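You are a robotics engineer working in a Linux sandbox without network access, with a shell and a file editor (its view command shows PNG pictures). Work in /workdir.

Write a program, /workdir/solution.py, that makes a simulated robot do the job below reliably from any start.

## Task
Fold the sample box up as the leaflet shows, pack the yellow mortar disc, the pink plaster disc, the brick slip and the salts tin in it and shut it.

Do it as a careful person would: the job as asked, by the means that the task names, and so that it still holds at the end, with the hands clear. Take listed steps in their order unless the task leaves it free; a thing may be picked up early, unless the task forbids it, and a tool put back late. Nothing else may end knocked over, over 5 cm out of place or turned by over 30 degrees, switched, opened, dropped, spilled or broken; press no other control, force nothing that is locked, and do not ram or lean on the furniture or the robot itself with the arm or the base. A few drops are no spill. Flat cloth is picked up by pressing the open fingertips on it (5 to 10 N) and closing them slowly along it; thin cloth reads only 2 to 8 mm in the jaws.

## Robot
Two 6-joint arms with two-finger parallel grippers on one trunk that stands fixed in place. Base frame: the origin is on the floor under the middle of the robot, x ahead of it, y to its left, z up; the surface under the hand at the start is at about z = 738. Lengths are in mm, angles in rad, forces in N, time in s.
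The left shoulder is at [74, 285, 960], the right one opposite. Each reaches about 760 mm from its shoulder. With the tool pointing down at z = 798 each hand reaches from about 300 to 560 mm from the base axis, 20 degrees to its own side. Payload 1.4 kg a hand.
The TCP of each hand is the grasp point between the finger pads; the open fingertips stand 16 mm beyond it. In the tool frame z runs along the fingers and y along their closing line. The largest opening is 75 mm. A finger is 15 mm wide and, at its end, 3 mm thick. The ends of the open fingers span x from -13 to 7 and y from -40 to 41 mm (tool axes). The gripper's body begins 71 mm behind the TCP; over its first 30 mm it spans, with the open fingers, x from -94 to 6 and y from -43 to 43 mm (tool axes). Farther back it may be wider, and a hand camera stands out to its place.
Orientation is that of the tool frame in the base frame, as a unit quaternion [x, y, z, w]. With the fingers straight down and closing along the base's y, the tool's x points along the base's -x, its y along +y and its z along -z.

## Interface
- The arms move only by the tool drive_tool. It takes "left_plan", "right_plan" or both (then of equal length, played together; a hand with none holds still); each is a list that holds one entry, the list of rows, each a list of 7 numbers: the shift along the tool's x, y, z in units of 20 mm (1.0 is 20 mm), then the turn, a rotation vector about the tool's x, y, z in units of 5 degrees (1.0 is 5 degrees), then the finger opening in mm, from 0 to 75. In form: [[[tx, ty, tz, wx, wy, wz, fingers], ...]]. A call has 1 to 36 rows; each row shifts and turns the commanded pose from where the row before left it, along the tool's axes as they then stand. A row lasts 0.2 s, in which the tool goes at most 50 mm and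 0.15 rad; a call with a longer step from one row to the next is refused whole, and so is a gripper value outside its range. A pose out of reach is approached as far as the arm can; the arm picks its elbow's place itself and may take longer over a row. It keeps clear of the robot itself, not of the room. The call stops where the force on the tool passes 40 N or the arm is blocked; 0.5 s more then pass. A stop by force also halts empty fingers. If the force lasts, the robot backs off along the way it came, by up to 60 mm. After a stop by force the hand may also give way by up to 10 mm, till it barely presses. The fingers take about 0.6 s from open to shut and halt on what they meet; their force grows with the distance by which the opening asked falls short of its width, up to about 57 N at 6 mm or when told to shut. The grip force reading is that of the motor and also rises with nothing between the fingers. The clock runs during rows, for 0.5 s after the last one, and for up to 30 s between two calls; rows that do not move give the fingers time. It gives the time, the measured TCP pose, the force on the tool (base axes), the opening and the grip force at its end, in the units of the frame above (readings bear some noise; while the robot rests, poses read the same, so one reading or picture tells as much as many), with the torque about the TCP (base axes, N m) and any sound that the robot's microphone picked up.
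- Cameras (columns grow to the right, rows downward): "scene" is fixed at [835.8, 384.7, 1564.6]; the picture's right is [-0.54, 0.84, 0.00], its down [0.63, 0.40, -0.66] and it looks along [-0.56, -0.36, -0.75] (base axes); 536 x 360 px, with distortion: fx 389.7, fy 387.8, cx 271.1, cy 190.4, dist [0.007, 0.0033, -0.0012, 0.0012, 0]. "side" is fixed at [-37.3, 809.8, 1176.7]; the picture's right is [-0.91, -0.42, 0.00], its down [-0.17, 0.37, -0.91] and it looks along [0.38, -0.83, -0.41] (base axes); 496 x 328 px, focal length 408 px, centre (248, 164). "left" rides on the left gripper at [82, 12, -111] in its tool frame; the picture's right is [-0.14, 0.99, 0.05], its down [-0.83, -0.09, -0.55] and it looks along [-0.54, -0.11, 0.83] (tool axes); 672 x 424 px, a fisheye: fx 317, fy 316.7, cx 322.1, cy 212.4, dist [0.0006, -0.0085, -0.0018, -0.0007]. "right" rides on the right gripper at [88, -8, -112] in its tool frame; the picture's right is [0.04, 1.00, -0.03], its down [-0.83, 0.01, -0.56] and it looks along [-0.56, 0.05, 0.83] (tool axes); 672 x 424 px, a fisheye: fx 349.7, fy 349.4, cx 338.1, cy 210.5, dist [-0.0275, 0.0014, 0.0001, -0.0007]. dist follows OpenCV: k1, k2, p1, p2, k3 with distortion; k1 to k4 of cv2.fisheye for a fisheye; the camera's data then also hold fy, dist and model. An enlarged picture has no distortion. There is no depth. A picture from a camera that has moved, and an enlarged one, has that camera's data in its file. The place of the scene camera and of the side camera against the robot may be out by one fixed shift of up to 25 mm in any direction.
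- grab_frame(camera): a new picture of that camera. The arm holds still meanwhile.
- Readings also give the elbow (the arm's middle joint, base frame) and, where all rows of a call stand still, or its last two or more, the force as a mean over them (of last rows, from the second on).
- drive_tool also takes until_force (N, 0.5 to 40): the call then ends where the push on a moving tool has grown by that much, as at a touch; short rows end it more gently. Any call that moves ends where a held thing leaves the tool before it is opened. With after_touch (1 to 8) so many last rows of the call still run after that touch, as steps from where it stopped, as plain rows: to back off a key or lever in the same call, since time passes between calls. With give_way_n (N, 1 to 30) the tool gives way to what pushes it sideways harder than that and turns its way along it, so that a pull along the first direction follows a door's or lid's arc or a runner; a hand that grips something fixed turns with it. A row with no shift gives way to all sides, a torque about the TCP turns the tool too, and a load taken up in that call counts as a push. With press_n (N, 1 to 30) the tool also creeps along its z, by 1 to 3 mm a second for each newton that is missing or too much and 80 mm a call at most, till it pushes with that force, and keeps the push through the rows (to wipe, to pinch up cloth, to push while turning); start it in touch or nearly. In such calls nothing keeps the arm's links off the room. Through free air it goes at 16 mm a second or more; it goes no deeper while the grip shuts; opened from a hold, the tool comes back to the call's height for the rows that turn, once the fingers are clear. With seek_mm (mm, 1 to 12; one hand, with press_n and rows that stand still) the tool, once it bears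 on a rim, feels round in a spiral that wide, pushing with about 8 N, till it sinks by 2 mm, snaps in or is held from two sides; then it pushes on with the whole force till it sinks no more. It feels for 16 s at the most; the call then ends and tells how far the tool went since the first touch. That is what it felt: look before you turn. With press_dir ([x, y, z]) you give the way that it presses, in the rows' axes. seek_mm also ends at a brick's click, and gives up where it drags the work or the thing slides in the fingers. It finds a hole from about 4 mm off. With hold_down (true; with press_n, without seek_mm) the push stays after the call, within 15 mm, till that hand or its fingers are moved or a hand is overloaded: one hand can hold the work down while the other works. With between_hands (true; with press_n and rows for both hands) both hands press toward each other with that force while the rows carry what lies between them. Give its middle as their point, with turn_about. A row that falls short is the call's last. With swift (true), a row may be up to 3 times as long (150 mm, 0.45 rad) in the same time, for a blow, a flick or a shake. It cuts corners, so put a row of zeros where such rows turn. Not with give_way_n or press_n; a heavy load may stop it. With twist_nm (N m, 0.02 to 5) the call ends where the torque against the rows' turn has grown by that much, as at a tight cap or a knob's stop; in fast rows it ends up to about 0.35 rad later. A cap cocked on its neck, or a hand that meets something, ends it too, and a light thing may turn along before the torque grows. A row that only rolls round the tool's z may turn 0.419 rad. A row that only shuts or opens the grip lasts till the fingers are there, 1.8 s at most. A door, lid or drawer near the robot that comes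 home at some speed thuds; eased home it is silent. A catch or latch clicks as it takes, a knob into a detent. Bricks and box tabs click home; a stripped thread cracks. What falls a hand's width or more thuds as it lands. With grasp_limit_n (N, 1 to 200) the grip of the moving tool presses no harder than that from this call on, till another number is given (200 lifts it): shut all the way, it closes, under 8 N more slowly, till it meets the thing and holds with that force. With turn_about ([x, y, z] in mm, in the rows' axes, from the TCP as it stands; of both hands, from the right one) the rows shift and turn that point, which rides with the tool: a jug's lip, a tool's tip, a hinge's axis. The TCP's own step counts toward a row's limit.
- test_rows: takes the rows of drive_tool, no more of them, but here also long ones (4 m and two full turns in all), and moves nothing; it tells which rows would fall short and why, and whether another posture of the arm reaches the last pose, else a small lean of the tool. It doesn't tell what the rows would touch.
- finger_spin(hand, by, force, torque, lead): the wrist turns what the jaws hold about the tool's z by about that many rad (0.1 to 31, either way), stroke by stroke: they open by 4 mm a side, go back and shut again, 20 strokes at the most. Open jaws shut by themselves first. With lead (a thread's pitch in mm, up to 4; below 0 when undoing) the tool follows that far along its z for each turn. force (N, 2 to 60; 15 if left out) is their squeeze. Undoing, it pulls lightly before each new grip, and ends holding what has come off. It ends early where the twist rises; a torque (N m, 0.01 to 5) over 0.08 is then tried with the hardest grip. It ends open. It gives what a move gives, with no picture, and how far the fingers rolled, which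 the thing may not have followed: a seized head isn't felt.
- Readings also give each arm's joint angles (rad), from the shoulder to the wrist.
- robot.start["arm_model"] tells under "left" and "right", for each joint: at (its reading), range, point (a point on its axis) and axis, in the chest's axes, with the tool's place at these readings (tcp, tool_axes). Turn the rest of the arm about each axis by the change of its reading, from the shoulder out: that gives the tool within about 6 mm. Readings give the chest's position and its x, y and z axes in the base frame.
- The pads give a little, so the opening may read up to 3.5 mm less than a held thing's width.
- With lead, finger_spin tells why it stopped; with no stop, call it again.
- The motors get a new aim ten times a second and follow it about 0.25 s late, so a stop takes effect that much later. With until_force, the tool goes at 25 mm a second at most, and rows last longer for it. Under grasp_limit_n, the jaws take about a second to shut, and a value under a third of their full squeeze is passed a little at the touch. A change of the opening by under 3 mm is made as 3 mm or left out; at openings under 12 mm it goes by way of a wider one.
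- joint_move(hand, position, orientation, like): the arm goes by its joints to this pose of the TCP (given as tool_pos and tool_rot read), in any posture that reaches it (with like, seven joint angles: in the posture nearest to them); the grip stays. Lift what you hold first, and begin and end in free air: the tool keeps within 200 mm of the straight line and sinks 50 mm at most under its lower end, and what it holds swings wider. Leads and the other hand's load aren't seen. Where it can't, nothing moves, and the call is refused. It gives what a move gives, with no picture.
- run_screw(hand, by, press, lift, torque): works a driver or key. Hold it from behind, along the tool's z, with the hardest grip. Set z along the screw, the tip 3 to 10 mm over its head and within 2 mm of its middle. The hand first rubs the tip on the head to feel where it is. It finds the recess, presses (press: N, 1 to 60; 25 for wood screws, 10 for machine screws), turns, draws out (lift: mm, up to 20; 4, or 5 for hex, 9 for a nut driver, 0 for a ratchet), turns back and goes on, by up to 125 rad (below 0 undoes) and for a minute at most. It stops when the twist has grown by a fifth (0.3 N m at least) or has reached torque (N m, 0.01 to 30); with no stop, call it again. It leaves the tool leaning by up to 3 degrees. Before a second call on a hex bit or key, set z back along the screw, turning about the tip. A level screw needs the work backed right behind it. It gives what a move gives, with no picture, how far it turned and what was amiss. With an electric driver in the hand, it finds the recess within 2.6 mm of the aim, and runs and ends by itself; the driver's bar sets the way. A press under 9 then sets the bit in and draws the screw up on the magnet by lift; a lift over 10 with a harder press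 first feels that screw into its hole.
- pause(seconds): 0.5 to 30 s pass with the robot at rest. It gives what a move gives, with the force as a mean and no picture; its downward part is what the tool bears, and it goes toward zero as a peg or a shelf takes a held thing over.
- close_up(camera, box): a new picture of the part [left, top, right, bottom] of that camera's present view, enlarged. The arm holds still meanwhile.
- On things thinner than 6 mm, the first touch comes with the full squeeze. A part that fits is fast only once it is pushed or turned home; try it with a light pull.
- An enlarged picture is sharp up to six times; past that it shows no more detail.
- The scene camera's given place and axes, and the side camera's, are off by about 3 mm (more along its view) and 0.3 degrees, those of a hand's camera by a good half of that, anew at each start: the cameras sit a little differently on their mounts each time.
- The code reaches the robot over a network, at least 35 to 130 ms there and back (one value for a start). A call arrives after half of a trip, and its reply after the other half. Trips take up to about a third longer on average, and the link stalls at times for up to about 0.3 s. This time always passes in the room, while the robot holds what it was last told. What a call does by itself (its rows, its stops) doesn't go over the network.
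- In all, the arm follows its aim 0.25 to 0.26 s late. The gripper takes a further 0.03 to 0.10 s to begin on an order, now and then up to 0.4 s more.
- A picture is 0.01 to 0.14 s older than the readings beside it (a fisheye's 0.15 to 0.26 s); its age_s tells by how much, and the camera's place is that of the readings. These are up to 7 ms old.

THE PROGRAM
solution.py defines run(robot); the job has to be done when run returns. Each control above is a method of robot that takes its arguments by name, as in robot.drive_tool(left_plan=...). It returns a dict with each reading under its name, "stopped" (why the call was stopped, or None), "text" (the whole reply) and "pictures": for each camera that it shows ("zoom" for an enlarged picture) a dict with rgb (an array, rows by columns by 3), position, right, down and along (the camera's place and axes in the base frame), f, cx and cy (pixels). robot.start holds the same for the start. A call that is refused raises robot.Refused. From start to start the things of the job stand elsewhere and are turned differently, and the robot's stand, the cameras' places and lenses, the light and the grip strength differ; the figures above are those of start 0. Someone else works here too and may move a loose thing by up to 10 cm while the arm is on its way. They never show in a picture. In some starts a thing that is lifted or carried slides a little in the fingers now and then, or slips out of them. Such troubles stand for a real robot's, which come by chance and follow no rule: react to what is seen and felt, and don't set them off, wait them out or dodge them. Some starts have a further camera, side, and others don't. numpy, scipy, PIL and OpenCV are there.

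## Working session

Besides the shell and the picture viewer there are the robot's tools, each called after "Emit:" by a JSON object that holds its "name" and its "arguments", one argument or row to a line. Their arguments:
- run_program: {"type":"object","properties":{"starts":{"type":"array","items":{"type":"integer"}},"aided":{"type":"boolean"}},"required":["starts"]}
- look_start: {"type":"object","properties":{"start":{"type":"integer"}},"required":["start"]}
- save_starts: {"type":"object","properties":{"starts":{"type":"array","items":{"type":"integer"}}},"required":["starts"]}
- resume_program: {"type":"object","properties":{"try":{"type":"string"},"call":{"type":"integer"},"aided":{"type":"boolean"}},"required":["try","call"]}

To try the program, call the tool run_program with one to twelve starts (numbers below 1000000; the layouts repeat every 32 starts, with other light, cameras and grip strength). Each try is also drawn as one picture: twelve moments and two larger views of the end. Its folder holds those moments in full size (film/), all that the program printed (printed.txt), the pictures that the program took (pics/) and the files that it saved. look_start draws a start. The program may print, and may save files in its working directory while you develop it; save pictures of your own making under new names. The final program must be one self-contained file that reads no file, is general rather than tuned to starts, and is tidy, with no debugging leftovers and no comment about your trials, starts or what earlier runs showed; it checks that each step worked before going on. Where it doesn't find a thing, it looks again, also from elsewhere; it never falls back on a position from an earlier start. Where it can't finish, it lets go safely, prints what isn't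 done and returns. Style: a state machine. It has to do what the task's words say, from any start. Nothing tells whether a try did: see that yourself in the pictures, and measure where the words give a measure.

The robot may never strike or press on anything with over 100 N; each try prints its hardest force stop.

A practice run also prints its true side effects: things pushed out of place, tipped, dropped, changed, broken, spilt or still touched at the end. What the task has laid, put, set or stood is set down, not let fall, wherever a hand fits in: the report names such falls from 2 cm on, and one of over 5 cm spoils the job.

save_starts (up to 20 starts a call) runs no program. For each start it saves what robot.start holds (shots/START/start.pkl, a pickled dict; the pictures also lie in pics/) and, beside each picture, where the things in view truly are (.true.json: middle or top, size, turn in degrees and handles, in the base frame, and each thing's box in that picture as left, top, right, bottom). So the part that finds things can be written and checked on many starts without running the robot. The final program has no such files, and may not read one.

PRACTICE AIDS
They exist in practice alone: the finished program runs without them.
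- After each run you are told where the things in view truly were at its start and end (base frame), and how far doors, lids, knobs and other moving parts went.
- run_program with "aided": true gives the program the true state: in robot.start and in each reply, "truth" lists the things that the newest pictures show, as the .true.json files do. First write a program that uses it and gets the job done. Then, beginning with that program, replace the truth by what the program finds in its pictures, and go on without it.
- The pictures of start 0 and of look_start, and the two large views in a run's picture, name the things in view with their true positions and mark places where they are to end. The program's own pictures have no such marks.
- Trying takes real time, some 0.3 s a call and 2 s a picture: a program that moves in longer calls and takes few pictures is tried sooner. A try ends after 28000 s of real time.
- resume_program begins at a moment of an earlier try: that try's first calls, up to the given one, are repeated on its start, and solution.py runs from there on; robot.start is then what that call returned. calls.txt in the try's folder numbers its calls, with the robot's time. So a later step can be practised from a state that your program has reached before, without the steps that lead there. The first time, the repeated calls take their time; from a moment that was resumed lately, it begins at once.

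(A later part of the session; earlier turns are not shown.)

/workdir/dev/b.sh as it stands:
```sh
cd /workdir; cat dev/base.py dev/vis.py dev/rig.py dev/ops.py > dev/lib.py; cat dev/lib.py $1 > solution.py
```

```bash
cd /workdir && cat src/k_job.py src/c_arms.py src/f_bench.py
```

```text
# --------------------------------------------------------------------------
# The state machine
# --------------------------------------------------------------------------

class GiveUp(Exception):
    """A step has been tried too often."""


class Job(Folder):
    """Each state looks at what is still to be done, does one thing of it and names the next state."""
    STEPS = {"survey": "finding the box", "sides": "folding the sides", "ears": "folding the ears",
             "front": "locking the front wall", "back": "folding the back wall and the flap", "wings": "folding the wings",
             "line_up": "placing the box", "pack": "packing the samples", "shut": "shutting the lid",
             "finish": "taking the hands away"}

    def __init__(self, robot):
        super().__init__(robot)
        self.tries = Counter()
        self.state = self.step = "survey"
        self.unsure = []
        self.unseen = set()

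    def attempt(self, what, limit, panels=()):
        """Count one more try; the panels are those whose angles it may change."""
        self.tries[what] += 1
        self.unsure = list(panels)
        if self.tries[what] > limit:
            raise GiveUp(f"{what} failed {limit} times")
        return self.tries[what]

    def survey(self):
        self.attempt("finding the box", 4)
        self.find_all()
        return "sides"

    def flanges(self, names, goal):
        """Fold one of the panels that lean out too far. Tells whether there was one."""
        names = [name for name in names
                 if name not in self.creased or self.box.angles[name] < 88 - 3 * self.tries["folding the " + name]]
        if names:
            name = self.handiest(names, flange_step)
            self.attempt("folding the " + name, 7, self.box.family(name))
            self.fold_flange(name, goal)
        return bool(names)

    def sides(self):
        return "check" if self.flanges(("sideL", "sideR"), 164) else "ears"

    def ears(self):
        names = [name for name, angle in self.box.angles.items() if "ear" in name and angle < 80 - 3 * self.tries["folding the " + name]]
        if not names:
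            return "front"
        name = self.handiest(names, ear_step)
        self.attempt("folding the " + name, 6, self.box.family(self.box.panels[name].parent))
        self.fold_ear(name, 167)
        return "check"

    def front(self):
        if self.locked():
            return "back"
        self.attempt("locking the front wall", 6, self.box.family("front"))
        self.roll_front()
        return "check"

    def back(self):
        if self.box.angles["flap"] > 42:
            return "wings"
        self.attempt("creasing the back wall", 5, LID_PANELS)
        self.crease_back()
        return "check"

    def wings(self):
        return "check" if self.flanges(("wingL", "wingR"), 164) else "line_up"

    def line_up(self):
        moves = self.attempt("placing the box", 8)
        plan = self.plan(shut_step(self.box), content=moves > 1)
        if plan.pose is self.box.pose:
            return "pack"
        self.drag(plan)
        return "line_up"

    def pack(self):
        self.attempt("packing", 30)
        for name in sorted(self.unseen | set(TINTS) - set(self.samples)):
            self.seek(name)
            self.unseen.discard(name)
        for name in filter(self.is_packed, TINTS):
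            if self.misplacement(name).any() and self.tries["moving the " + name] < 3:
                self.attempt("moving the " + name, 3)
                if self.shove(name, [(0, self.misplacement(name))]):
                    return "check"
        loose = [name for name in sorted(TINTS, key=BRICK.__ne__) if not self.is_packed(name)]
        if not loose:
            return "shut"
        if any(self.carry(name, *self.berths(name)) for name in loose):
            return "check"
        if not any(self.set_aside(name, *self.footprint(self.box.pose)) for name in loose):
            self.draw_near(loose[0])
        return "pack"

    def shut(self):
        lowered = self.box.angles["back"] + self.box.angles["lid"] > 160 and len(self.unseen) > 2
        if lowered and self.closed:
            return "finish"
        self.attempt("shutting the lid", 6, LID_PANELS)
        self.shut_lid(lowered)
        return "check"

    def finish(self):
        self.attempt("taking the hands away", 3)
        self.park()
        return "done"

    def check(self):
        """See what came of the last move: the box's place, the panels' angles and the samples in the box."""
        if self.locked():
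            self.box.angles.update(front=90, top=82, inner=98)
            self.unsure = [name for name in self.unsure if name not in self.box.family("front")]
        views = self.observe(self.unsure)
        packed = [name for name in TINTS if self.is_packed(name)]
        seen = self.samples_in(views, packed, self.box.pose[:3, 3], self.box.b + 20) if packed else {}
        self.samples.update(seen)
        self.unseen = set(packed) - set(seen)
        return self.step

    def recover(self):
        self.attempt("recovering", 25, self.unsure)
        for hand in HANDS:
            self.let_go(hand)
        return "check" if self.box and self.step != "survey" else self.step

    def give_up(self):
        for hand in HANDS:
            self.let_go(hand)
        with suppress(Trouble):
            self.park()
        steps = list(self.STEPS)
        print("Not done:", ", ".join(self.STEPS[step] for step in steps[steps.index(self.step):]))
        return "done"

    def advance(self):
        if self.state in self.STEPS:
            self.step = self.state
        try:
            self.state = getattr(self, self.state)()
        except Trouble as trouble:
            print(f"While {self.STEPS[self.step]}: {trouble}")
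            self.state = "recover"
        except GiveUp as reason:
            print(f"Giving up: {reason}")
            self.state = "give_up"


def run(robot):
    job = Job(robot)
    while job.state != "done":
        job.advance()
# --------------------------------------------------------------------------
# The arms' control
# --------------------------------------------------------------------------

Track = namedtuple("Track", "joints opening torque")
FRICTION = np.array([0.24, 0.1, 0.48, 0.36, 0.55, 0.42])
FRICTION_BY_LOAD = np.array([0, 0.075, 0, 0.25, 0, 0])
SERVO_GIVE = np.degrees(1 / np.array([80, 80, 80, 10, 10, 10]))
# A command that is turned much farther than this from the tool makes the arm count as blocked.
BLOCKING_TURN = 37.0
# Rows: the joints' zero, their flex and their play, then the poses of the arm's root and of its camera.
FLAW_MEAN = np.array([[0] * 6, [0.04] * 3 + [0.23] * 3, [0.14] * 6, [0, 0, 0, 0, -0.9, 0], [0] * 6])
FLAW_SPREAD = np.array([[1, 0.6, 0.6, 2.5, 2.5, 3], [0.02] * 3 + [0.1] * 3, [0.05] * 6,
                        [5, 4, 3, 0.15, 0.4, 0.1], [1.7, 1.7, 3, 0.17, 0.17, 0.17]])


def posture(motors, load, torque, lead):
    """What decides the true joint angles: the motors' angles, their load and the side on which the play lies."""
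    weight = weight_torques(chain(np.eye(4), motors))
    return np.stack([motors, weight + load, np.tanh((weight + torque) / 0.1 + lead)], -2)


class Arm:
    """One arm: what it was told, what its motors read and where it truly is."""

    def __init__(self, hand, reply):
        self.hand = hand
        self.calibrate(np.zeros(30))
        self.read(reply)
        self.opening = float(np.clip(self.gap, 0, 75))
        self.forget()
        self.adrift = False

    def calibrate(self, flaws):
        self.flaws = flaws
        self.zero, self.flex, self.play, root, mount = FLAW_MEAN + FLAW_SPREAD * flaws.reshape(5, 6)
        self.root, self.mount = ROOT[self.hand] @ rigid(root), rigid(mount)

    def read(self, reply):
        self.reading = reply[self.hand + "_joint angles"]
        T = chain(ROOT[self.hand], motor_angles(self.hand, self.reading))[6]
        T[:3, 3] = reply[self.hand + "_tool_pos"]
        self.motors = solve(ROOT[self.hand], T)[0]
        self.gap = reply[self.hand + "_opening"]

    def forget(self):
        """Take the present posture as the one commanded."""
        self.command = self.motors
        self.lead, self.torque, self.force = np.zeros(6), np.zeros(6), np.zeros(3)
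        self.adrift = True
        self.aim = self.joints()

    def state(self):
        return posture(self.motors, (self.command - self.motors) / SERVO_GIVE, self.torque, self.lead)

    def joints(self, state=None):
        motors, load, side = np.moveaxis(self.state() if state is None else state, -2, 0)
        return motors + self.zero - self.flex * load - self.play * side

    def pose(self, state=None):
        return chain(self.root, self.joints(state))[6]

    def commands(self, track):
        """Motor commands that make up for the flaws, lead each joint by its friction and yield the torques."""
        leads, lead = [], self.lead
        for step in np.diff(track.joints, axis=0, prepend=[self.aim]):
            lead = np.clip(lead + step / 0.12, -1, 1)
            leads.append(lead)
        weight = weight_torques(chain(self.root, track.joints))
        ahead = (FRICTION + FRICTION_BY_LOAD * abs(weight)) * leads + SERVO_GIVE * track.torque
        error = self.joints(posture(track.joints, ahead / SERVO_GIVE, track.torque, leads)) - track.joints
        return track.joints - error + ahead, leads

    def reach(self, T, torque=0.0):
        """Joint angles for true tool poses, and how many degrees motors and commands keep from their limits."""
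        q, margin = solve(self.root, T)
        motors = q - self.zero
        ahead = SERVO_GIVE * torque + 0 * q
        turn = np.hypot(ahead[..., 1:4].sum(-1), ahead[..., 4])
        bend = np.minimum(q, motors + ahead)[..., 2] + 64
        return q, np.min([margin + 3, spare(motors) - 1, spare(motors + ahead) - 1, 2 * (BLOCKING_TURN - turn), bend / 2], 0)

    def balls(self):
        return arm_balls(self.root, self.aim, self.opening)


class Rig:
    """Both arms and the calls that move them."""

    def __init__(self, robot):
        self.robot = robot
        self.arms = {hand: Arm(hand, robot.start) for hand in HANDS}
        self.heard = ""

    def call(self, name, **arguments):
        try:
            reply = getattr(self.robot, name)(**arguments)
        except self.robot.Refused as refusal:
            raise Trouble(f"{name} was refused: {refusal}")
        if "left_tool_pos" in reply:
            for arm in self.arms.values():
                arm.read(reply)
        self.heard += str(reply.get("heard", ""))
        return reply

    def play(self, tracks, loose=False, **options):
        """Drive the arms through tracks of equal length; if loose, the card may slip out of the fingers meanwhile."""
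        told, leads, poses = {}, {}, {}
        parts = 1
        for hand, track in tracks.items():
            told[hand], leads[hand] = self.arms[hand].commands(track)
            if spare(told[hand]).min() < -1.5:
                raise Trouble(f"the {hand} arm would pass a joint limit")
            told[hand] = np.clip(told[hand], LOW + 0.2, HIGH - 0.2)
            poses[hand] = chain(ROOT[hand], np.vstack([self.arms[hand].command, told[hand]]))[6]
            steps = inv(poses[hand][:-1]) @ poses[hand][1:]
            parts = np.maximum(parts, np.ceil(np.maximum(norm(steps[:, :3, 3], axis=1) / 46,
                                                         norm(turn_of(steps), axis=1) / 8.2))).astype(int)
        index = np.repeat(np.arange(len(parts)), parts)
        rows = {}
        for hand, P in poses.items():
            P = np.vstack([P[:1]] + [between(A, B, np.arange(1, n + 1) / n, (0, 0, 0)) for A, B, n in zip(P, P[1:], parts)])
            steps = inv(P[:-1]) @ P[1:]
            rows[hand] = np.c_[steps[:, :3, 3] / 20, turn_of(steps) / 5, tracks[hand].opening[index]]
        for first in range(0, len(index), 36):
            reply = self.call("drive_tool", **{hand + "_plan": [r[first:first + 36].tolist()] for hand, r in rows.items()},
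                              **options)
            k = index[first:first + 36][-1]
            for hand, track in tracks.items():
                arm = self.arms[hand]
                arm.command, arm.lead = told[hand][k], leads[hand][k]
                arm.aim, arm.opening, arm.torque = (part[k] for part in track)
            if reply["stopped"]:
                aims = {hand: (arm.aim, arm.opening, arm.torque) for hand, arm in self.arms.items()}
                for arm in self.arms.values():
                    arm.forget()
                if not (loose and "held thing left" in reply["stopped"]):
                    raise Trouble(reply["stopped"])
                self.play({hand: Track(*(np.array([part] * 3) for part in aim)) for hand, aim in aims.items()})
            for hand in tracks:
                if f"{hand} hand out of reach" in reply["text"]:
                    self.arms[hand].adrift = True
                    raise Trouble(f"the {hand} hand fell short of its way")

    def regain(self, hand):
        """After a stop the commanded pose isn't known exactly: command the present one anew."""
        arm = self.arms[hand]
        if arm.adrift:
            motors = np.clip(arm.motors, LOW + 1, HIGH - 1)
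            T = chain(ROOT[hand], motors)[6]
            self.call("joint_move", hand=hand, position=T[:3, 3].tolist(), like=list(arm.reading),
                      orientation=Rotation.from_matrix(T[:3, :3]).as_quat().tolist())
            arm.forget()
            arm.command, arm.adrift = motors, False

    def look(self, hands=HANDS):
        """Pictures from the hands' cameras, once the arms are at rest."""
        self.call("pause", seconds=0.5)
        return [View(self.call("grab_frame", camera=hand)["pictures"][hand], hand, self.arms) for hand in hands]


# --------------------------------------------------------------------------
# Moving among the things
# --------------------------------------------------------------------------

Way = namedtuple("Way", "pose opening force", defaults=(None, (0, 0, 0)))


def rest_pose(hand, outward=0.0):
    return ROOT[hand] @ rz(SIDE[hand] * outward) @ at((230, 0, 0), tool(0))


class Bench(Rig):
    """The arms, together with what is known of the things around them."""

    def __init__(self, robot):
        super().__init__(robot)
        self.box = None
        self.table = None
        self.samples = {}
        self.random = np.random.default_rng(0)

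    def leeway(self, X, radii):
        """The gap between balls and what no step may touch: the trunk and what stands on the table."""
        gap = np.minimum(*(block_distance(X, low, high) for low, high in TRUNK))
        if self.table:
            gap = np.minimum(gap, self.table.room(X))
        return (gap - radii).min(-1)

    def distance(self, X, skip=()):
        """How far points are from the card and from the samples."""
        gaps = [sample.distance(X) for sample in self.samples.values()]
        return np.min(gaps + [self.box.distance(apply(inv(self.box.pose), X), skip=skip)], 0)

    def clearance(self, hand, q, opening, alone=False, fingers=0):
        """The gap between an arm, in each of the given postures, and everything else.

        The other arm may be left out, and the fingers may come so much nearer to what they reach down to.
        """
        X, radii = arm_balls(self.arms[hand].root, q, opening)
        gap = X[..., 2] - TABLE_HEIGHT - 60
        if self.box:
            gap = np.minimum(X[..., 2] - self.table.z + fingers * (np.arange(len(radii)) < FINGER_BALLS),
                             self.distance(X, self.box.flat() if fingers else ()))
        gap = np.minimum((gap - radii).min(-1), self.leeway(X, radii))
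        return gap if alone else np.minimum(gap, ball_gap((X, radii), self.arms[OTHER[hand]].balls()) - 3)

    def is_packed(self, name):
        """Whether a sample lies between the box's walls."""
        if name not in self.samples or "front" not in self.box.walls():
            return False
        return (abs(apply(inv(self.box.pose), self.samples[name].pose[:3, 3])[:2]) < (self.box.a, self.box.b - 15)).all()

    def place_box(self, pose):
        """Note a new place of the box, and so of what lies in it."""
        for name in filter(self.is_packed, TINTS):
            self.samples[name] = self.samples[name]._replace(pose=pose @ inv(self.box.pose) @ self.samples[name].pose)
        self.box.pose = pose

    @contextmanager
    def without(self, name):
        """For a while, a sample doesn't count as being in the way."""
        sample = self.samples.pop(name)
        try:
            yield
        finally:
            self.samples[name] = sample

    def route(self, hand, goal, opening):
        """Postures that lead clear of everything from the present one to the goal."""
        arm = self.arms[hand]

        def gap(q):
            return np.min([self.clearance(hand, q, o) for o in {arm.opening, opening}], 0)

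        def tips(q):
            return apply(chain(arm.root, q)[6], TIP)

        def needed(q):
            away = norm(tips(q)[:, None] - tips(ends), axis=-1) + abs(q[:, None] - ends).max(-1)
            return np.minimum(14, (end_gaps - 2 + 0.08 * away).min(1))

        def steps(a, b):
            return np.linspace(a, b, int((abs(b - a) / (4, 3, 3, 6, 6, 8)).max()) + 2)[1:]

        ends = np.array([arm.aim, goal])
        end_gaps, nodes, known = gap(ends), ends, {}
        for spread in (0, 8, 15, 25, 40):
            if spread:
                raised = [tr(0, 0, z) @ T for T in chain(arm.root, ends)[6] for z in (4 * spread, 6 * spread)]
                more = solve(arm.root, np.array(raised + [rest_pose(hand)]))[0]
                mixed = self.random.dirichlet([0.3] * len(more), 50) @ more + self.random.normal(0, spread, (50, 6))
                more = np.clip(np.vstack([more, mixed]), LOW + 8, HIGH - 8)
                nodes = np.vstack([nodes, more[gap(more) > needed(more)]])
            cost = norm((nodes[:, None] - nodes) * (2, 2, 2, 1, 1, 0.5), axis=-1) + 5
            for _ in range(80):
                before = dijkstra(cost, indices=1, return_predecessors=True)[1]
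                if before[0] < 0:
                    break
                legs, i = [], 0
                while i != 1:
                    legs.append((i, before[i]))
                    i = before[i]
                for i, j in legs:
                    if (i, j) not in known:
                        q = steps(nodes[i], nodes[j])
                        known[i, j] = (gap(q) > needed(q)).all()
                    if not known[i, j]:
                        cost[i, j] = cost[j, i] = np.inf
                if all(known[leg] for leg in legs):
                    return np.vstack([steps(nodes[i], nodes[j]) for i, j in legs])
        raise Trouble(f"the {hand} hand finds no clear way")

    def travel(self, hand, pose, opening=None):
        """Go through free air to a pose of the base frame."""
        arm = self.arms[hand]
        opening = arm.opening if opening is None else opening
        self.regain(hand)
        goal, margin = arm.reach(pose)
        if margin < -1:
            raise Trouble(f"the {hand} hand can't reach its place")
        joints = self.route(hand, goal, opening)
        self.play({hand: Track(joints, np.full(len(joints), opening), np.zeros_like(joints))})

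    def torque(self, hand, q, force, point=TIP):
        frames = chain(self.arms[hand].root, q)
        return (levers(frames, apply(frames[6], point)) @ force[..., None])[..., 0]

    def move(self, ways, step=20, rows=1, hold=0, point=TIP, **options):
        """Lead a point of each tool straight through ways of the box frame, by steps of at most so many mm."""
        last = {hand: Way(self.aimed(hand), self.arms[hand].opening, self.arms[hand].force) for hand in ways}
        paths = {hand: [] for hand in ways}
        for k in range(max(map(len, ways.values()))):
            goals = {hand: ways[hand][min(k, len(ways[hand]) - 1)] for hand in ways}
            count = rows
            for hand, goal in goals.items():
                change = inv(last[hand].pose) @ goal.pose
                count = max(count, norm(change[:3, 3]) / step, norm(turn_of(change)) / min(6, step / 2),
                            norm(np.subtract(goal.force, last[hand].force)) / 4)
            shares = np.linspace(0, 1, int(count + 0.9) + 1)[1:]
            for hand, goal in goals.items():
                goal = goal._replace(opening=last[hand].opening) if goal.opening is None else goal
                paths[hand] += [Way(T, goal.opening, t * np.array(goal.force) + (1 - t) * np.array(last[hand].force))
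                                for T, t in zip(between(last[hand].pose, goal.pose, shares, point), shares)]
                last[hand] = goal
        tracks = {}
        for hand, path in paths.items():
            poses, openings, forces = map(np.array, zip(*path, *path[-1:] * hold))
            joints, margin = solve(self.arms[hand].root, self.box.pose @ poses)
            if margin.min() < -6:
                raise Trouble(f"the {hand} hand can't follow its way")
            tracks[hand] = Track(joints, openings, self.torque(hand, joints, forces @ self.box.pose[:3, :3].T, point))
            self.arms[hand].force = forces[-1]
        self.play(tracks, **options)

    def rise(self, hand):
        """Take the force off and lift the fingers straight up, above the walls or as far as the arm reaches."""
        here = self.aimed(hand)
        top = max(self.box.H + 25, apply(here, TIP)[2] + 40)
        poses = between(here, raised(here, top), np.linspace(0, 1, 5))
        margins = self.arms[hand].reach(self.box.pose @ poses)[1]
        self.move({hand: [Way(here)] + [Way(T) for T, margin in zip(poses[1:], margins[1:]) if margin > -1]})

    def let_go(self, hand):
        """Give up whatever a hand presses or holds, and lift it."""
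        arm = self.arms[hand]
        if self.box:
            opening = min(75, arm.gap + 15) if arm.gap > arm.opening + 1 else arm.opening
            with suppress(Trouble):
                self.move({hand: [Way(inv(self.box.pose) @ arm.pose(), opening)]}, hold=2, grasp_limit_n=200)
                self.rise(hand)

    def aimed(self, hand):
        """The pose in the box frame that a hand was last sent to."""
        return inv(self.box.pose) @ chain(self.arms[hand].root, self.arms[hand].aim)[6]

    def where(self, hand, point=TIP):
        """Where in the box frame a point of the tool has got to."""
        return apply(inv(self.box.pose) @ self.arms[hand].pose(), point)
```

```bash
cd /workdir && cat src/h_watch.py src/b_box.py; cat b.sh dev/harness.py dev/sm.py
```

```text
# --------------------------------------------------------------------------
# Keeping the things in view
# --------------------------------------------------------------------------

# x, y, z, azimuth, tilt and roll of the left hand; the right hand mirrors it.
SURVEY_POSES = ((300, 250, 980, 0, 0, 0), (330, 230, 1000, -5, 28, 0), (330, 230, 980, 0, 10, -80),
                (330, 230, 980, 0, 10, 80), (240, 140, 950, -20, -8, 0))


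class Watcher(Planner):
    """Finds the things, and finds them again after each step."""

    def __init__(self, robot):
        super().__init__(robot)
        self.doubted = False

    def park(self):
        for hand in sorted(HANDS, key=lambda hand: -SIDE[hand] * self.arms[hand].pose()[1, 3]):
            self.travel(hand, rest_pose(hand))

    def make_way(self, hand, poses):
        """Take the other hand to rest, well clear of a hand that is to pass through the poses."""
        arm, other = self.arms[hand], self.arms[OTHER[hand]]
        balls = arm_balls(arm.root, arm.reach(np.array(poses))[0], 75.0)
        for outward in (0, 25, 50, 75):
            rest = rest_pose(other.hand, outward)
            if ball_gap(balls, arm_balls(other.root, other.reach(rest)[0], 75.0)).min() > 60:
                break
        self.travel(other.hand, rest)

    def arrive(self, ways):
        """Bring hands to ways of the base frame; a hand that is in the way goes to rest first."""
        def gap(hand):
            arm, way = self.arms[hand], ways[hand]
            return ball_gap(arm_balls(arm.root, arm.reach(way.pose)[0], way.opening), self.arms[OTHER[hand]].balls())

        order = sorted(ways, key=gap, reverse=True)
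        if gap(order[0]) < 40:
            self.make_way(order[0], [ways[order[0]].pose])
        for hand in order:
            self.travel(hand, ways[hand].pose, ways[hand].opening)

    def look_round(self):
        self.park()
        views = []
        for x, y, z, azimuth, tilt, roll in SURVEY_POSES:
            for hand, s in SIDE.items():
                self.travel(hand, at((x, s * y, z), tool(s * azimuth, tilt, s * roll)), 75)
            views += self.look()
        return views

    def look_closely(self, hand, count=7):
        """Pictures of the flat blank's edges from near by, in postures as unlike each other as can be."""
        arm, uniform = self.arms[hand], self.random.uniform
        self.travel(OTHER[hand], rest_pose(OTHER[hand]))
        spots = apply(self.box.pose, 0.9 * self.random.choice(self.box.rims()[0], 400) + (0, 0, 65))
        poses = at(spots, tool(uniform(-90, 30, 400) * SIDE[hand], uniform(-15, 35, 400), uniform(-90, 90, 400)))
        q, margin = arm.reach(poses)
        unlike = np.where((margin > 6) & (self.clearance(hand, q, 75.0) > 35), 1000 + margin, 0)
        views = []
        for _ in range(min(count, (unlike > 0).sum())):
            k = unlike.argmax()
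            with suppress(Trouble):
                self.travel(hand, poses[k], 75)
                views += self.look([hand])
            unlike = np.minimum(unlike, norm((q - q[k]) * (2, 2, 2, 1, 2, 0.5), axis=1))
        return views

    def fit_blank(self, box, views, reaches):
        share = adjust(box, self.arms, views, reaches)
        for arm in self.arms.values():
            if share < 0.55:
                arm.calibrate(np.zeros(30))
            arm.aim = arm.joints()
        if share < 0.55:
            raise Trouble("the flat box isn't found")
        card = apply(box.pose, level_grid(np.linspace(-box.a, box.a, 20), np.linspace(-box.b, box.L, 40), HALF))
        for arm in self.arms.values():
            plans = [view.plan(card) for view in views if view.arm is arm]
            arm.white = np.median(tint(np.vstack([colours[seen] for colours, seen in plans])), 0)
        self.box, self.table = box, Table(views, box)

    def find_all(self):
        """Find the flat blank, the table and the samples, and learn the arms' flaws on the way."""
        self.box = None
        views = self.look_round()
        box = spot_blank(views, [USUAL_SIZE * k for k in (0.93, 1, 1.07)], range(-90, 91, 4))
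        self.fit_blank(box, views, (40, 40, 30, 30, 20, 20, 12, 12, 8, 5, 3, 3))
        self.samples = self.samples_in(views, TINTS, (430, -150), (330, 480))
        for hand in HANDS:
            views += self.look_closely(hand)
        self.fit_blank(box, views, (16, 12, 8, 5, 3, 3))

    def samples_in(self, views, names, middle, reach):
        middle = np.asarray(middle)[:2]
        return find_samples(views, names, middle - reach, middle + reach, self.table)

    def vantage(self, hand, target, distance=210, azimuth=0):
        """A pose from which a hand's camera looks down on a point of the base frame."""
        azimuths, tilts, scales = (v.ravel() for v in np.meshgrid(range(-75, 76, 15), range(-20, 51, 10), (1, 0.8, 1.2)))
        poses = at(target, tool(azimuths, tilts), (-60, 0, 0))
        poses[:, :3, 3] -= distance * scales[:, None] * poses[:, :3, 2]
        q, margin = self.arms[hand].reach(poses)
        worth = (np.minimum(np.minimum(margin, (self.clearance(hand, q, 75.0, alone=True) - 20) / 3), AMPLE)
                 - abs(azimuths - azimuth) / 60 - abs(tilts + 10) / 20 - 4 * abs(scales - 1))
        return Way(poses[worth.argmax()], 75)

    def locate(self, sights, names, reach, least=0.17, start=(0, 0, 0)):
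        """The slide that takes the named panels to where the sights show them, or None."""
        slide, matches, _ = match_place(sights, names, reach, start)
        return slide if matches.sum() > least * max(np.count_nonzero(matches), 50) else None

    def track(self, views, names, reach, along=0):
        """Find the box within reach of a place, and the angles of the named panels. Tells whether it is found."""
        box = self.box
        fixed = set(box.panels) - {member for name in names for member in box.family(name)}
        sights = [Sight(view, box) for view in views]
        slide = self.locate(sights, fixed, reach, start=(0, along, 0))
        if slide is None:
            return False
        if names:
            for sight in sights:
                own, _, shown = match_place([sight], fixed, 2, slide)
                sight.placing = sight.placing @ slide_by(own[None])[0]
                sight.explain(np.vstack(shown + [moved(box.ridge(name), box.frame(name, {})) for name in names
                                                 if box.panels[name].parent in fixed]))
            folds = match_folds(sights, names)[1][0]
            box.angles.update({name: folds[name][0] for name in names if name in folds})
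        self.place_box(box.pose @ slide_by(slide[None])[0])
        return True

    def observe(self, names=(), reach=20):
        """Look at the box with both hands: where it lies, and how far the named panels are folded.

        Once the back wall is creased, the lid may hover above the table, so it is measured every time.
        """
        box = self.box
        names = sorted({*names, *(LID_PANELS[:2] if box.angles["flap"] > 42 else ())})
        for azimuth, distance, along in ((0, 210, 0), (40, 210, 0), (20, 280, 0), (0, 230, 170), (0, 230, -170)):
            ys = {"left": max(170, apply(box.frame("lid", {}), (0, box.f + 40, 0))[1]), "right": -50}
            self.arrive({hand: self.vantage(hand, apply(box.pose, (0, y + along, 0)), distance, -SIDE[hand] * azimuth)
                         for hand, y in ys.items()})
            views = self.look()
            if self.track(views, names, reach, along) or self.track(views, names, 120, along):
                return views
        raise Trouble("the box isn't found")

    def glance(self):
        """Make sure, from where the hands are, that the box still lies where it was seen.

        This view is a poor one, so it raises no doubt twice in a row: a full look has come in between.
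        """
        slide = self.locate([Sight(view, self.box) for view in self.look()], self.box.panels, 16, least=0.09)
        self.doubted = not self.doubted and (slide is None or norm(slide[:2]) > 11)
        if self.doubted:
            raise Trouble("the box isn't where it was")

    def seek(self, name):
        """Find a sample that isn't where it was."""
        if name in self.samples:
            place = self.samples[name].pose[:3, 3]
            hand = "left" if place[1] > 100 else "right"
            self.arrive({hand: self.vantage(hand, place, 240)})
            found = self.samples_in(self.look([hand]), [name], place, 140)
            if found:
                return self.samples.update(found)
        found = self.samples_in(self.look_round(), [name], (430, -150), (330, 480))
        if not found:
            raise Trouble(f"the {name} isn't found")
        self.samples.update(found)


# --------------------------------------------------------------------------
# The box
# --------------------------------------------------------------------------

Panel = namedtuple("Panel", "parent crease outline cut")
HALF = 1.5
PIVOT = (0.0, 80.0, 0.0)
LID_PANELS = ("back", "lid", "flap")


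class Box:
    """The card's panels, their fold angles and the place of the whole."""

    def __init__(self, size, pose):
        self.pose = pose
        self.resize(size)
        self.angles = dict.fromkeys(self.panels, 0.0)
        self.marks = {}
        for name, p in self.panels.items():
            counts = (norm(np.roll(p.outline, -1, 0) - p.outline, axis=1) / 6).astype(int)
            self.marks[name] = np.array([k + (i + 0.5) / counts[k] for k in p.cut for i in range(counts[k])])

    def resize(self, size):
        """Lay out the flat blank. A crease frame has y along the crease and x towards the parent."""
        self.size = np.array(size, float)
        W, D, H, front_ear, back_ear = size
        a, b = W / 2, D / 2
        f, w = b + H, H - 7.3
        L, roll, end = f + D - 11, f + 7, f + H + 5.9
        self.a, self.b, self.H, self.f, self.L, self.w, self.end = a, b, H, f, L, w, end
        tab, half = 0.6 * (a - 8), 0.09 * W
        self.panels = {}

        def add(name, parent, crease, outline, cut):
            self.panels[name] = Panel(parent, crease, np.array(outline, float), list(cut))

        def both(points):
            return points + [(-x, y) for x, y in points[::-1]]

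        add("floor", None, np.eye(4), both([(a, -b), (a, b)]), [])
        add("front", "floor", tr(0, -b) @ rz(90), both([(a, -b), (a + 1, -f)]), [0, 2])
        add("top", "front", tr(0, -f) @ rz(90), both([(a - 3, -f), (a - 3, -roll)]), [0, 2])
        add("inner", "top", tr(0, -roll) @ rz(90),
            both([(a - 3, -roll), (a - 6, -end), (tab + half + 1, -end), (tab + half - 1, -end - 3),
                  (tab - half + 1, -end - 3), (tab - half - 1, -end)]), range(11))
        add("back", "floor", tr(0, b) @ rz(-90), both([(a, b), (a, f)]), [0, 2])
        add("lid", "back", tr(0, f) @ rz(-90), both([(a - 4, f), (a - 4, L)]), [])
        add("flap", "lid", tr(0, L) @ rz(-90), both([(a - 9, L), (a - 21, L + w + 0.4)]), range(3))
        for side, s in (("L", -1), ("R", 1)):
            flip, inward, c = np.array([s, 1]), rz(90 + 90 * s), b - 3.5
            add("side" + side, "floor", tr(s * a) @ inward, flip * [(a, -c), (a + H, -c), (a + H, c), (a, c)], [1])
            for ear, d, far in (("front ear", -1, c + 0.27 * W + front_ear), ("back ear", 1, f + back_ear)):
                add(ear + side, "side" + side, tr(s * a, d * c) @ rz(-90 * d), np.array([s, d]) * [
                    (a + 3, c), (a + 3, far), (a + H - 11.5, far), (a + H - 1.5, far - 20), (a + H - 1.5, c)], range(4))
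            add("wing" + side, "lid", tr(s * (a - 5)) @ inward, flip * (np.array([
                (0, 5), (0.2 * w, 6.5), (0.43 * w, 13), (0.6 * w, 23), (0.8 * w, 37), (w, 54),
                (w, L - f - 23), (0, L - f - 5.5)]) + (a - 5, f)), range(7))

    def frames(self, changed=None):
        """For each panel, the pose that takes its points from the flat blank to their place in the box frame."""
        angles = {**self.angles, **(changed or {})}
        T = {None: np.eye(4)}
        for name, p in self.panels.items():
            T[name] = T[p.parent] @ p.crease @ ry(angles[name]) @ inv(p.crease)
        del T[None]
        return T

    def frame(self, name, changed):
        p = self.panels[name]
        T = p.crease @ ry(changed.get(name, self.angles[name])) @ inv(p.crease)
        return self.frame(p.parent, changed) @ T if p.parent else T

    def family(self, name):
        """A panel and all that hang from it."""
        return [name] + [n for child, p in self.panels.items() if p.parent == name for n in self.family(child)]

    def flat(self, changed=None):
        """The panels that lie on the table, or that a light touch lays there."""
        return [name for name, T in self.frames(changed).items() if T[2, 2] > 0.93]

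    def walls(self):
        """The walls that stand."""
        return [name for name in ("sideL", "sideR", "front") if abs(self.angles[name] - 90) < 20]

    def rim(self, name):
        """Points on a panel's cut edges and the outward directions there, on the flat blank."""
        outline, marks = self.panels[name].outline, self.marks[name]
        k = marks.astype(int)
        edge = (np.roll(outline, -1, 0) - outline)[k]
        outward = edge[:, ::-1] * (1, -1) / norm(edge, axis=1)[:, None]
        outward *= np.sign(cv2.contourArea(outline.astype(np.float32), True))
        return np.pad([outline[k] + marks[:, None] % 1 * edge, outward], ((0, 0), (0, 0), (0, 1)))

    def rims(self):
        """Points on all cut edges, each with its outward direction and its panel's normal, in the box frame."""
        found = []
        for name, T in self.frames().items():
            X, outward = self.rim(name)
            found.append([apply(T, X), outward @ T[:3, :3].T, np.tile(T[:3, 2], (len(X), 1))])
        return np.concatenate(found, 1)

    def ridge(self, name):
        """Lines along a panel's crease; see lines."""
        panel = self.panels[name]
        ys = (panel.outline - panel.crease[:2, 3]) @ panel.crease[:2, 1]
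        return np.array([[*apply(panel.crease, [(-1, y, 1), (1, y, -1)]), panel.crease[:3, 1]]
                         for y in np.arange(ys.min() + 4, ys.max(), 8)])

    def lines(self, name):
        """What a picture may show of a panel's edges: rows of a point on either face and a direction, on the flat blank."""
        X, outward = self.rim(name)
        lines = np.stack([X + (0, 0, HALF + 0.2), X - (0, 0, HALF + 0.2), np.cross(outward, (0, 0, 1))], 1)
        return np.vstack([lines, self.ridge(name)]) if self.angles[name] > 50 else lines

    def shadow(self):
        """Points on the table under the panels' outlines, in the box frame."""
        shares = np.linspace(0, 1, 8)[:, None, None]
        corners = [apply(T, np.pad(self.panels[name].outline, ((0, 0), (0, 1)))) for name, T in self.frames().items()]
        points = np.vstack([(shares * X + (1 - shares) * np.roll(X, 1, 0)).reshape(-1, 3) for X in corners]) * (1, 1, 0)
        return points[np.unique(np.round(points / 12), axis=0, return_index=True)[1]]

    def hides(self, X, eye, names):
        """Which points lie behind the named panels, seen from the eye; all in the box frame."""
        hidden, frames = X[..., 2] < -4, self.frames()
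        for name in set(names) - set(self.flat()):
            T, outline = frames[name], self.panels[name].outline
            Y, e = (X - T[:3, 3]) @ T[:3, :3], (eye - T[:3, 3]) @ T[:3, :3]
            behind = Y[..., 2] * np.sign(e[2]) < -HALF - 0.2
            Y = Y[behind]
            hit = (Y + (e - Y) * Y[:, 2:] / (Y[:, 2:] - e[2]))[:, :2]
            hidden[behind] |= ((hit > outline.min(0) - 1) & (hit < outline.max(0) + 1)).all(1)
        return hidden

    def distance(self, X, changed=None, skip=()):
        """Distance from the card of points given in the box frame."""
        d = np.full(np.shape(X)[:-1], np.inf)
        for name, T in self.frames(changed).items():
            if name not in skip:
                outline = self.panels[name].outline
                d = np.minimum(d, block_distance((X - T[:3, 3]) @ T[:3, :3],
                                                 np.r_[outline.min(0), -HALF], np.r_[outline.max(0), HALF]))
        return d


#!/bin/bash
# usage: b.sh "python settings"
cd /workdir; cat src/*.py dev/harness.py > solution.py
echo "RESUME=None;FIX='';UNTIL=();WATCH=();CAMS=();CHEAT=False;LIMIT=5000;MAXREC=3;$1" >> solution.py

# ---- dev harness
import pickle,time,traceback,os,sys
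np.set_printoptions(precision=1,suppress=True,linewidth=250)
NAMES={'left side':'sideL','right side':'sideR','left front ear':'front earL','right front ear':'front earR','left back ear':'back earL','right back ear':'back earR','front wall':'front','wall top':'top','inner wall':'inner','back wall':'back','lid':'lid','lid flap':'flap','left lid wing':'wingL','right lid wing':'wingR'}
def short(n): return n.replace('front ear','fe').replace('back ear','be')
def freeze(o):
    if isinstance(o,tuple) and hasattr(o,'_fields'): return ('@nt',type(o).__name__,[freeze(x) for x in o])
    if isinstance(o,(Arm,Box,Table)): return ('@ob',type(o).__name__,freeze(o.__dict__))
    if type(o) is dict: return {k:freeze(v) for k,v in o.items()}
    return o
def thaw(o):
    if type(o) is tuple and len(o)==3 and isinstance(o[0],str) and o[0]=='@nt': return globals()[o[1]](*[thaw(x) for x in o[2]])
    if type(o) is tuple and len(o)==3 and isinstance(o[0],str) and o[0]=='@ob':
        c=globals()[o[1]];d=thaw(o[2])
        if c is Box: x=Box(d['size'],d['pose']);x.angles=dict(d['angles']);return x
        x=c.__new__(c);x.__dict__.update(d);return x
    if type(o) is dict: return {k:thaw(v) for k,v in o.items()}
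    return o
LAST={}
def _spy(f,k,g):
    def h(*a): r=f(*a);LAST[k]=g(r);return r
    return h
match_place=_spy(match_place,'q',lambda r:(r[1].sum(),np.count_nonzero(r[1])));match_folds=_spy(match_folds,'f',lambda r:r[1][0])
class Debug(Job):
    n=0;G=None
    def setup(s): s.truth={};s.ang={};s.shown={};s.fresh=set()
    def call(s,name,**kw):
        r=Job.call(s,name,**kw);s.n+=1
        for t in r.get('truth',[]):
            s.truth[t['name']]=t
            if t['name'][11:] in NAMES: s.ang[NAMES[t['name'][11:]]]=t['now'];s.fresh.add(NAMES[t['name'][11:]])
            else: s.fresh.add(t['name'])
        if r.get('heard'): s.log('heard',r['heard'])
        s.clock=r.get('clock',getattr(s,'clock',0));return r
    def log(s,*a): print(s.n,*a,file=LOG,flush=True)
    def tpose(s):
        t=s.truth['sample box'];c=np.array(t['centre']);yaw=t['yaw']
        return tr(*c)@rz(yaw)
    def changes(s):
        d=' '.join(f'{short(k)}={v:.0f}' for k,v in s.ang.items() if abs(v-s.shown.get(k,0))>1.5);s.shown.update({k:v for k,v in s.ang.items() if abs(v-s.shown.get(k,0))>1.5})
        if s.G is not None:
            E=inv(s.box.pose)@s.G@s.tpose();e=np.r_[E[:2,3],yaw_of(E)]
            if abs(e).max()>3: d+=f' box{e.round()}'
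            if s.truth['sample box']['tilt']>2: d+=f" tilt{s.truth['sample box']['tilt']}"
        return d
    def move(s,ways,**kw):
        try: Job.move(s,ways,**kw)
        finally:
            f=sys._getframe(1)
            if f.f_code.co_name in WATCH:
                for h in ([*ways][:1] if not CAMS else CAMS): s.call('grab_frame',camera=h)
            s.log(f' {f.f_code.co_name}+{f.f_lineno-f.f_code.co_firstlineno}',*[f'{h[0]}{s.where(h,kw.get("point",TIP)).round().astype(int)} e{(s.where(h)-apply(s.aimed(h),TIP)).round().astype(int)} o{s.arms[h].gap:.0f}' for h in ways],s.changes())
    def plan(s,step,**kw):
        t=time.time();p=Job.plan(s,step,**kw);s.log(f'plan {p.worth:.1f} {p.work.hand}',p.pose[:2,3].round(),round(yaw_of(p.pose)),'here' if p.pose is s.box.pose else 'MOVE',f'{time.time()-t:.0f}s');return p
    def fit_blank(s,*a):
        Job.fit_blank(s,*a)
        s.log('size',s.box.size,s.box.pose[:3,3],round(yaw_of(s.box.pose)),{k[:5]:v.pose[:2,3].round() for k,v in s.samples.items()})
        if 'sample box' in s.truth: s.G=s.box.pose@inv(s.tpose())
    def look(s,hands=HANDS):
        s.call('pause',seconds=0.5);s.fresh=set()
        return [View(s.call('grab_frame',camera=h)['pictures'][h],h,s.arms) for h in hands]
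    def keep(s,kind,views,**kw):
        V=[{**{k:v.__dict__[k] for k in ('state','lens','bracket')},'arm':v.arm.hand,'rgb':cv2.imencode('.jpg',v.rgb,[1,97])[1],'blocked':cv2.imencode('.png',v.blocked)[1]} for v in views]
        pickle.dump(dict(kind=kind,n=s.n,views=V,arms=freeze(s.arms),box=freeze(s.box),samples=freeze(s.samples),ang=dict(s.ang),fresh=set(s.fresh),G=s.G,truth=dict(s.truth),**kw),DATA);DATA.flush()
    def locate(s,sights,names,reach,**kw):
        r=Job.locate(s,sights,names,reach,**kw);s.quality=LAST["q"]
        if reach==16: s.log("glance",None if r is None else r.round(),"q%.2f"%(s.quality[0]/(s.quality[1]+1)),s.changes())
        return r
    def track(s,views,names,reach,along=0):
        if names and s.G is not None and set(names)-s.fresh:
            for c in ('scene','side'):
                with suppress(Trouble): s.call('grab_frame',camera=c)
        s.keep('track',views,names=names,reach=reach);s.folds={}
        ok=Job.track(s,views,names,reach,along);s.folds=LAST.pop("f",{})
        s.log('track' if ok else 'LOST',s.box.pose[:2,3].round(),round(yaw_of(s.box.pose)),'q%.2f/%d'%(s.quality[0]/(s.quality[1]+1),s.quality[1]),*[f'{short(k)}:{v:.0f}'+(f'/{s.ang[k]:.0f}' if k in s.fresh else '')+(f'({s.folds[k][1]:.0f})' if k in s.folds else '') for k,v in s.box.angles.items() if k in names or k in s.fresh and abs(v-s.ang[k])>7],'|',s.changes())
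        if CHEAT:
            bad={k:v for k,v in s.ang.items() if k in s.fresh and abs(v-s.box.angles[k])>12};P=s.G@s.tpose()
            if bad or not ok or norm((P-s.box.pose)[:2,3])>8: s.log('CHEAT',bad);s.place_box(tr(*P[:2,3],s.box.pose[2,3])@rz(yaw_of(P)));s.box.angles.update(bad);ok=True
        return ok
    def samples_in(s,views,names,middle,reach):
        if len(views)<5: s.keep('samples',views,names=list(names),middle=middle,reach=reach)
        f=Job.samples_in(s,views,names,middle,reach)
        s.log('samples',*[f"{k[:5]} {f[k].pose[:2,3].round() if k in f else None}"+(f"/{apply(s.G,s.truth[k]['centre'])[:2].round()}" if k in s.truth and s.G is not None else '') for k in names]);return f
def run(robot):
    global LOG,DATA
    LOG=open('log.txt','w');DATA=open('data.pkl','wb');S={};j=Debug(robot);j.setup();t0=time.time()
    if RESUME:
        j.__dict__.update(thaw(pickle.loads(pickle.load(open(f'/workdir/runs/{RESUME[0]}/snap.pkl','rb'))[RESUME[1]])));j.tries=Counter();exec(FIX)
    try:
        if 'EXP' in globals(): EXP(j)
        while j.state not in ('done',*UNTIL) and time.time()-t0<LIMIT:
            S[j.n]=pickle.dumps(freeze({k:v for k,v in j.__dict__.items() if k!='robot'}));pickle.dump(S,open('snap.pkl','wb'))
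            j.state=='check' or j.log(f'=== {j.state} t={getattr(j,"clock",0):.0f} real={time.time()-t0:.0f}');j.advance()
            if j.tries['recovering']>=MAXREC and j.state!='recover': break
    except Exception: print(repr(sys.exc_info()[1])[:200],[f'{f.name}:{f.lineno}' for f in traceback.extract_tb(sys.exc_info()[2])][2:])
    j.log('END',{short(k):round(v) for k,v in j.ang.items()})
    print(j.n,j.state,f'real={time.time()-t0:.0f}',dict((k[-12:],v) for k,v in j.tries.items() if v>1))
_print=print
def print(*a,**k):
    _print(*a,**k)
    if 'file' not in k: _print('!!',*a,file=LOG,flush=True)
import sys,glob,re
for d in sorted(glob.glob(f'/workdir/runs/{sys.argv[1]}_start*'),key=lambda d:int(d.split('start')[1])):
    out=[]
    for l in open(d+'/log.txt'):
        w=l.split()
        if ' track ' in l:
            for k,a,b in re.findall(r'(\w+):(-?\d+)/(-?\d+)',l):
                if abs(int(a)-int(b))>11 and not(k[:2] in('fe','be') and max(int(a),int(b))<25): out.append(f'{w[0]}:{k}:{a}/{b}')
            m=re.search(r'box\[(.*?)\]',l)
            if m and max(abs(float(x)) for x in m[1].split())>7: out.append(f'{w[0]}:box{m[1]}'.replace(' ','').replace('.',','))
        if 'LOST' in l: out.append(w[0]+':LOST')
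        if 'None' in l and l.count('None')<4: out.append(w[0]+':no-'+','.join(re.findall(r'(\w+) +None',l)))
    print(d.split('start')[1],*out)
```

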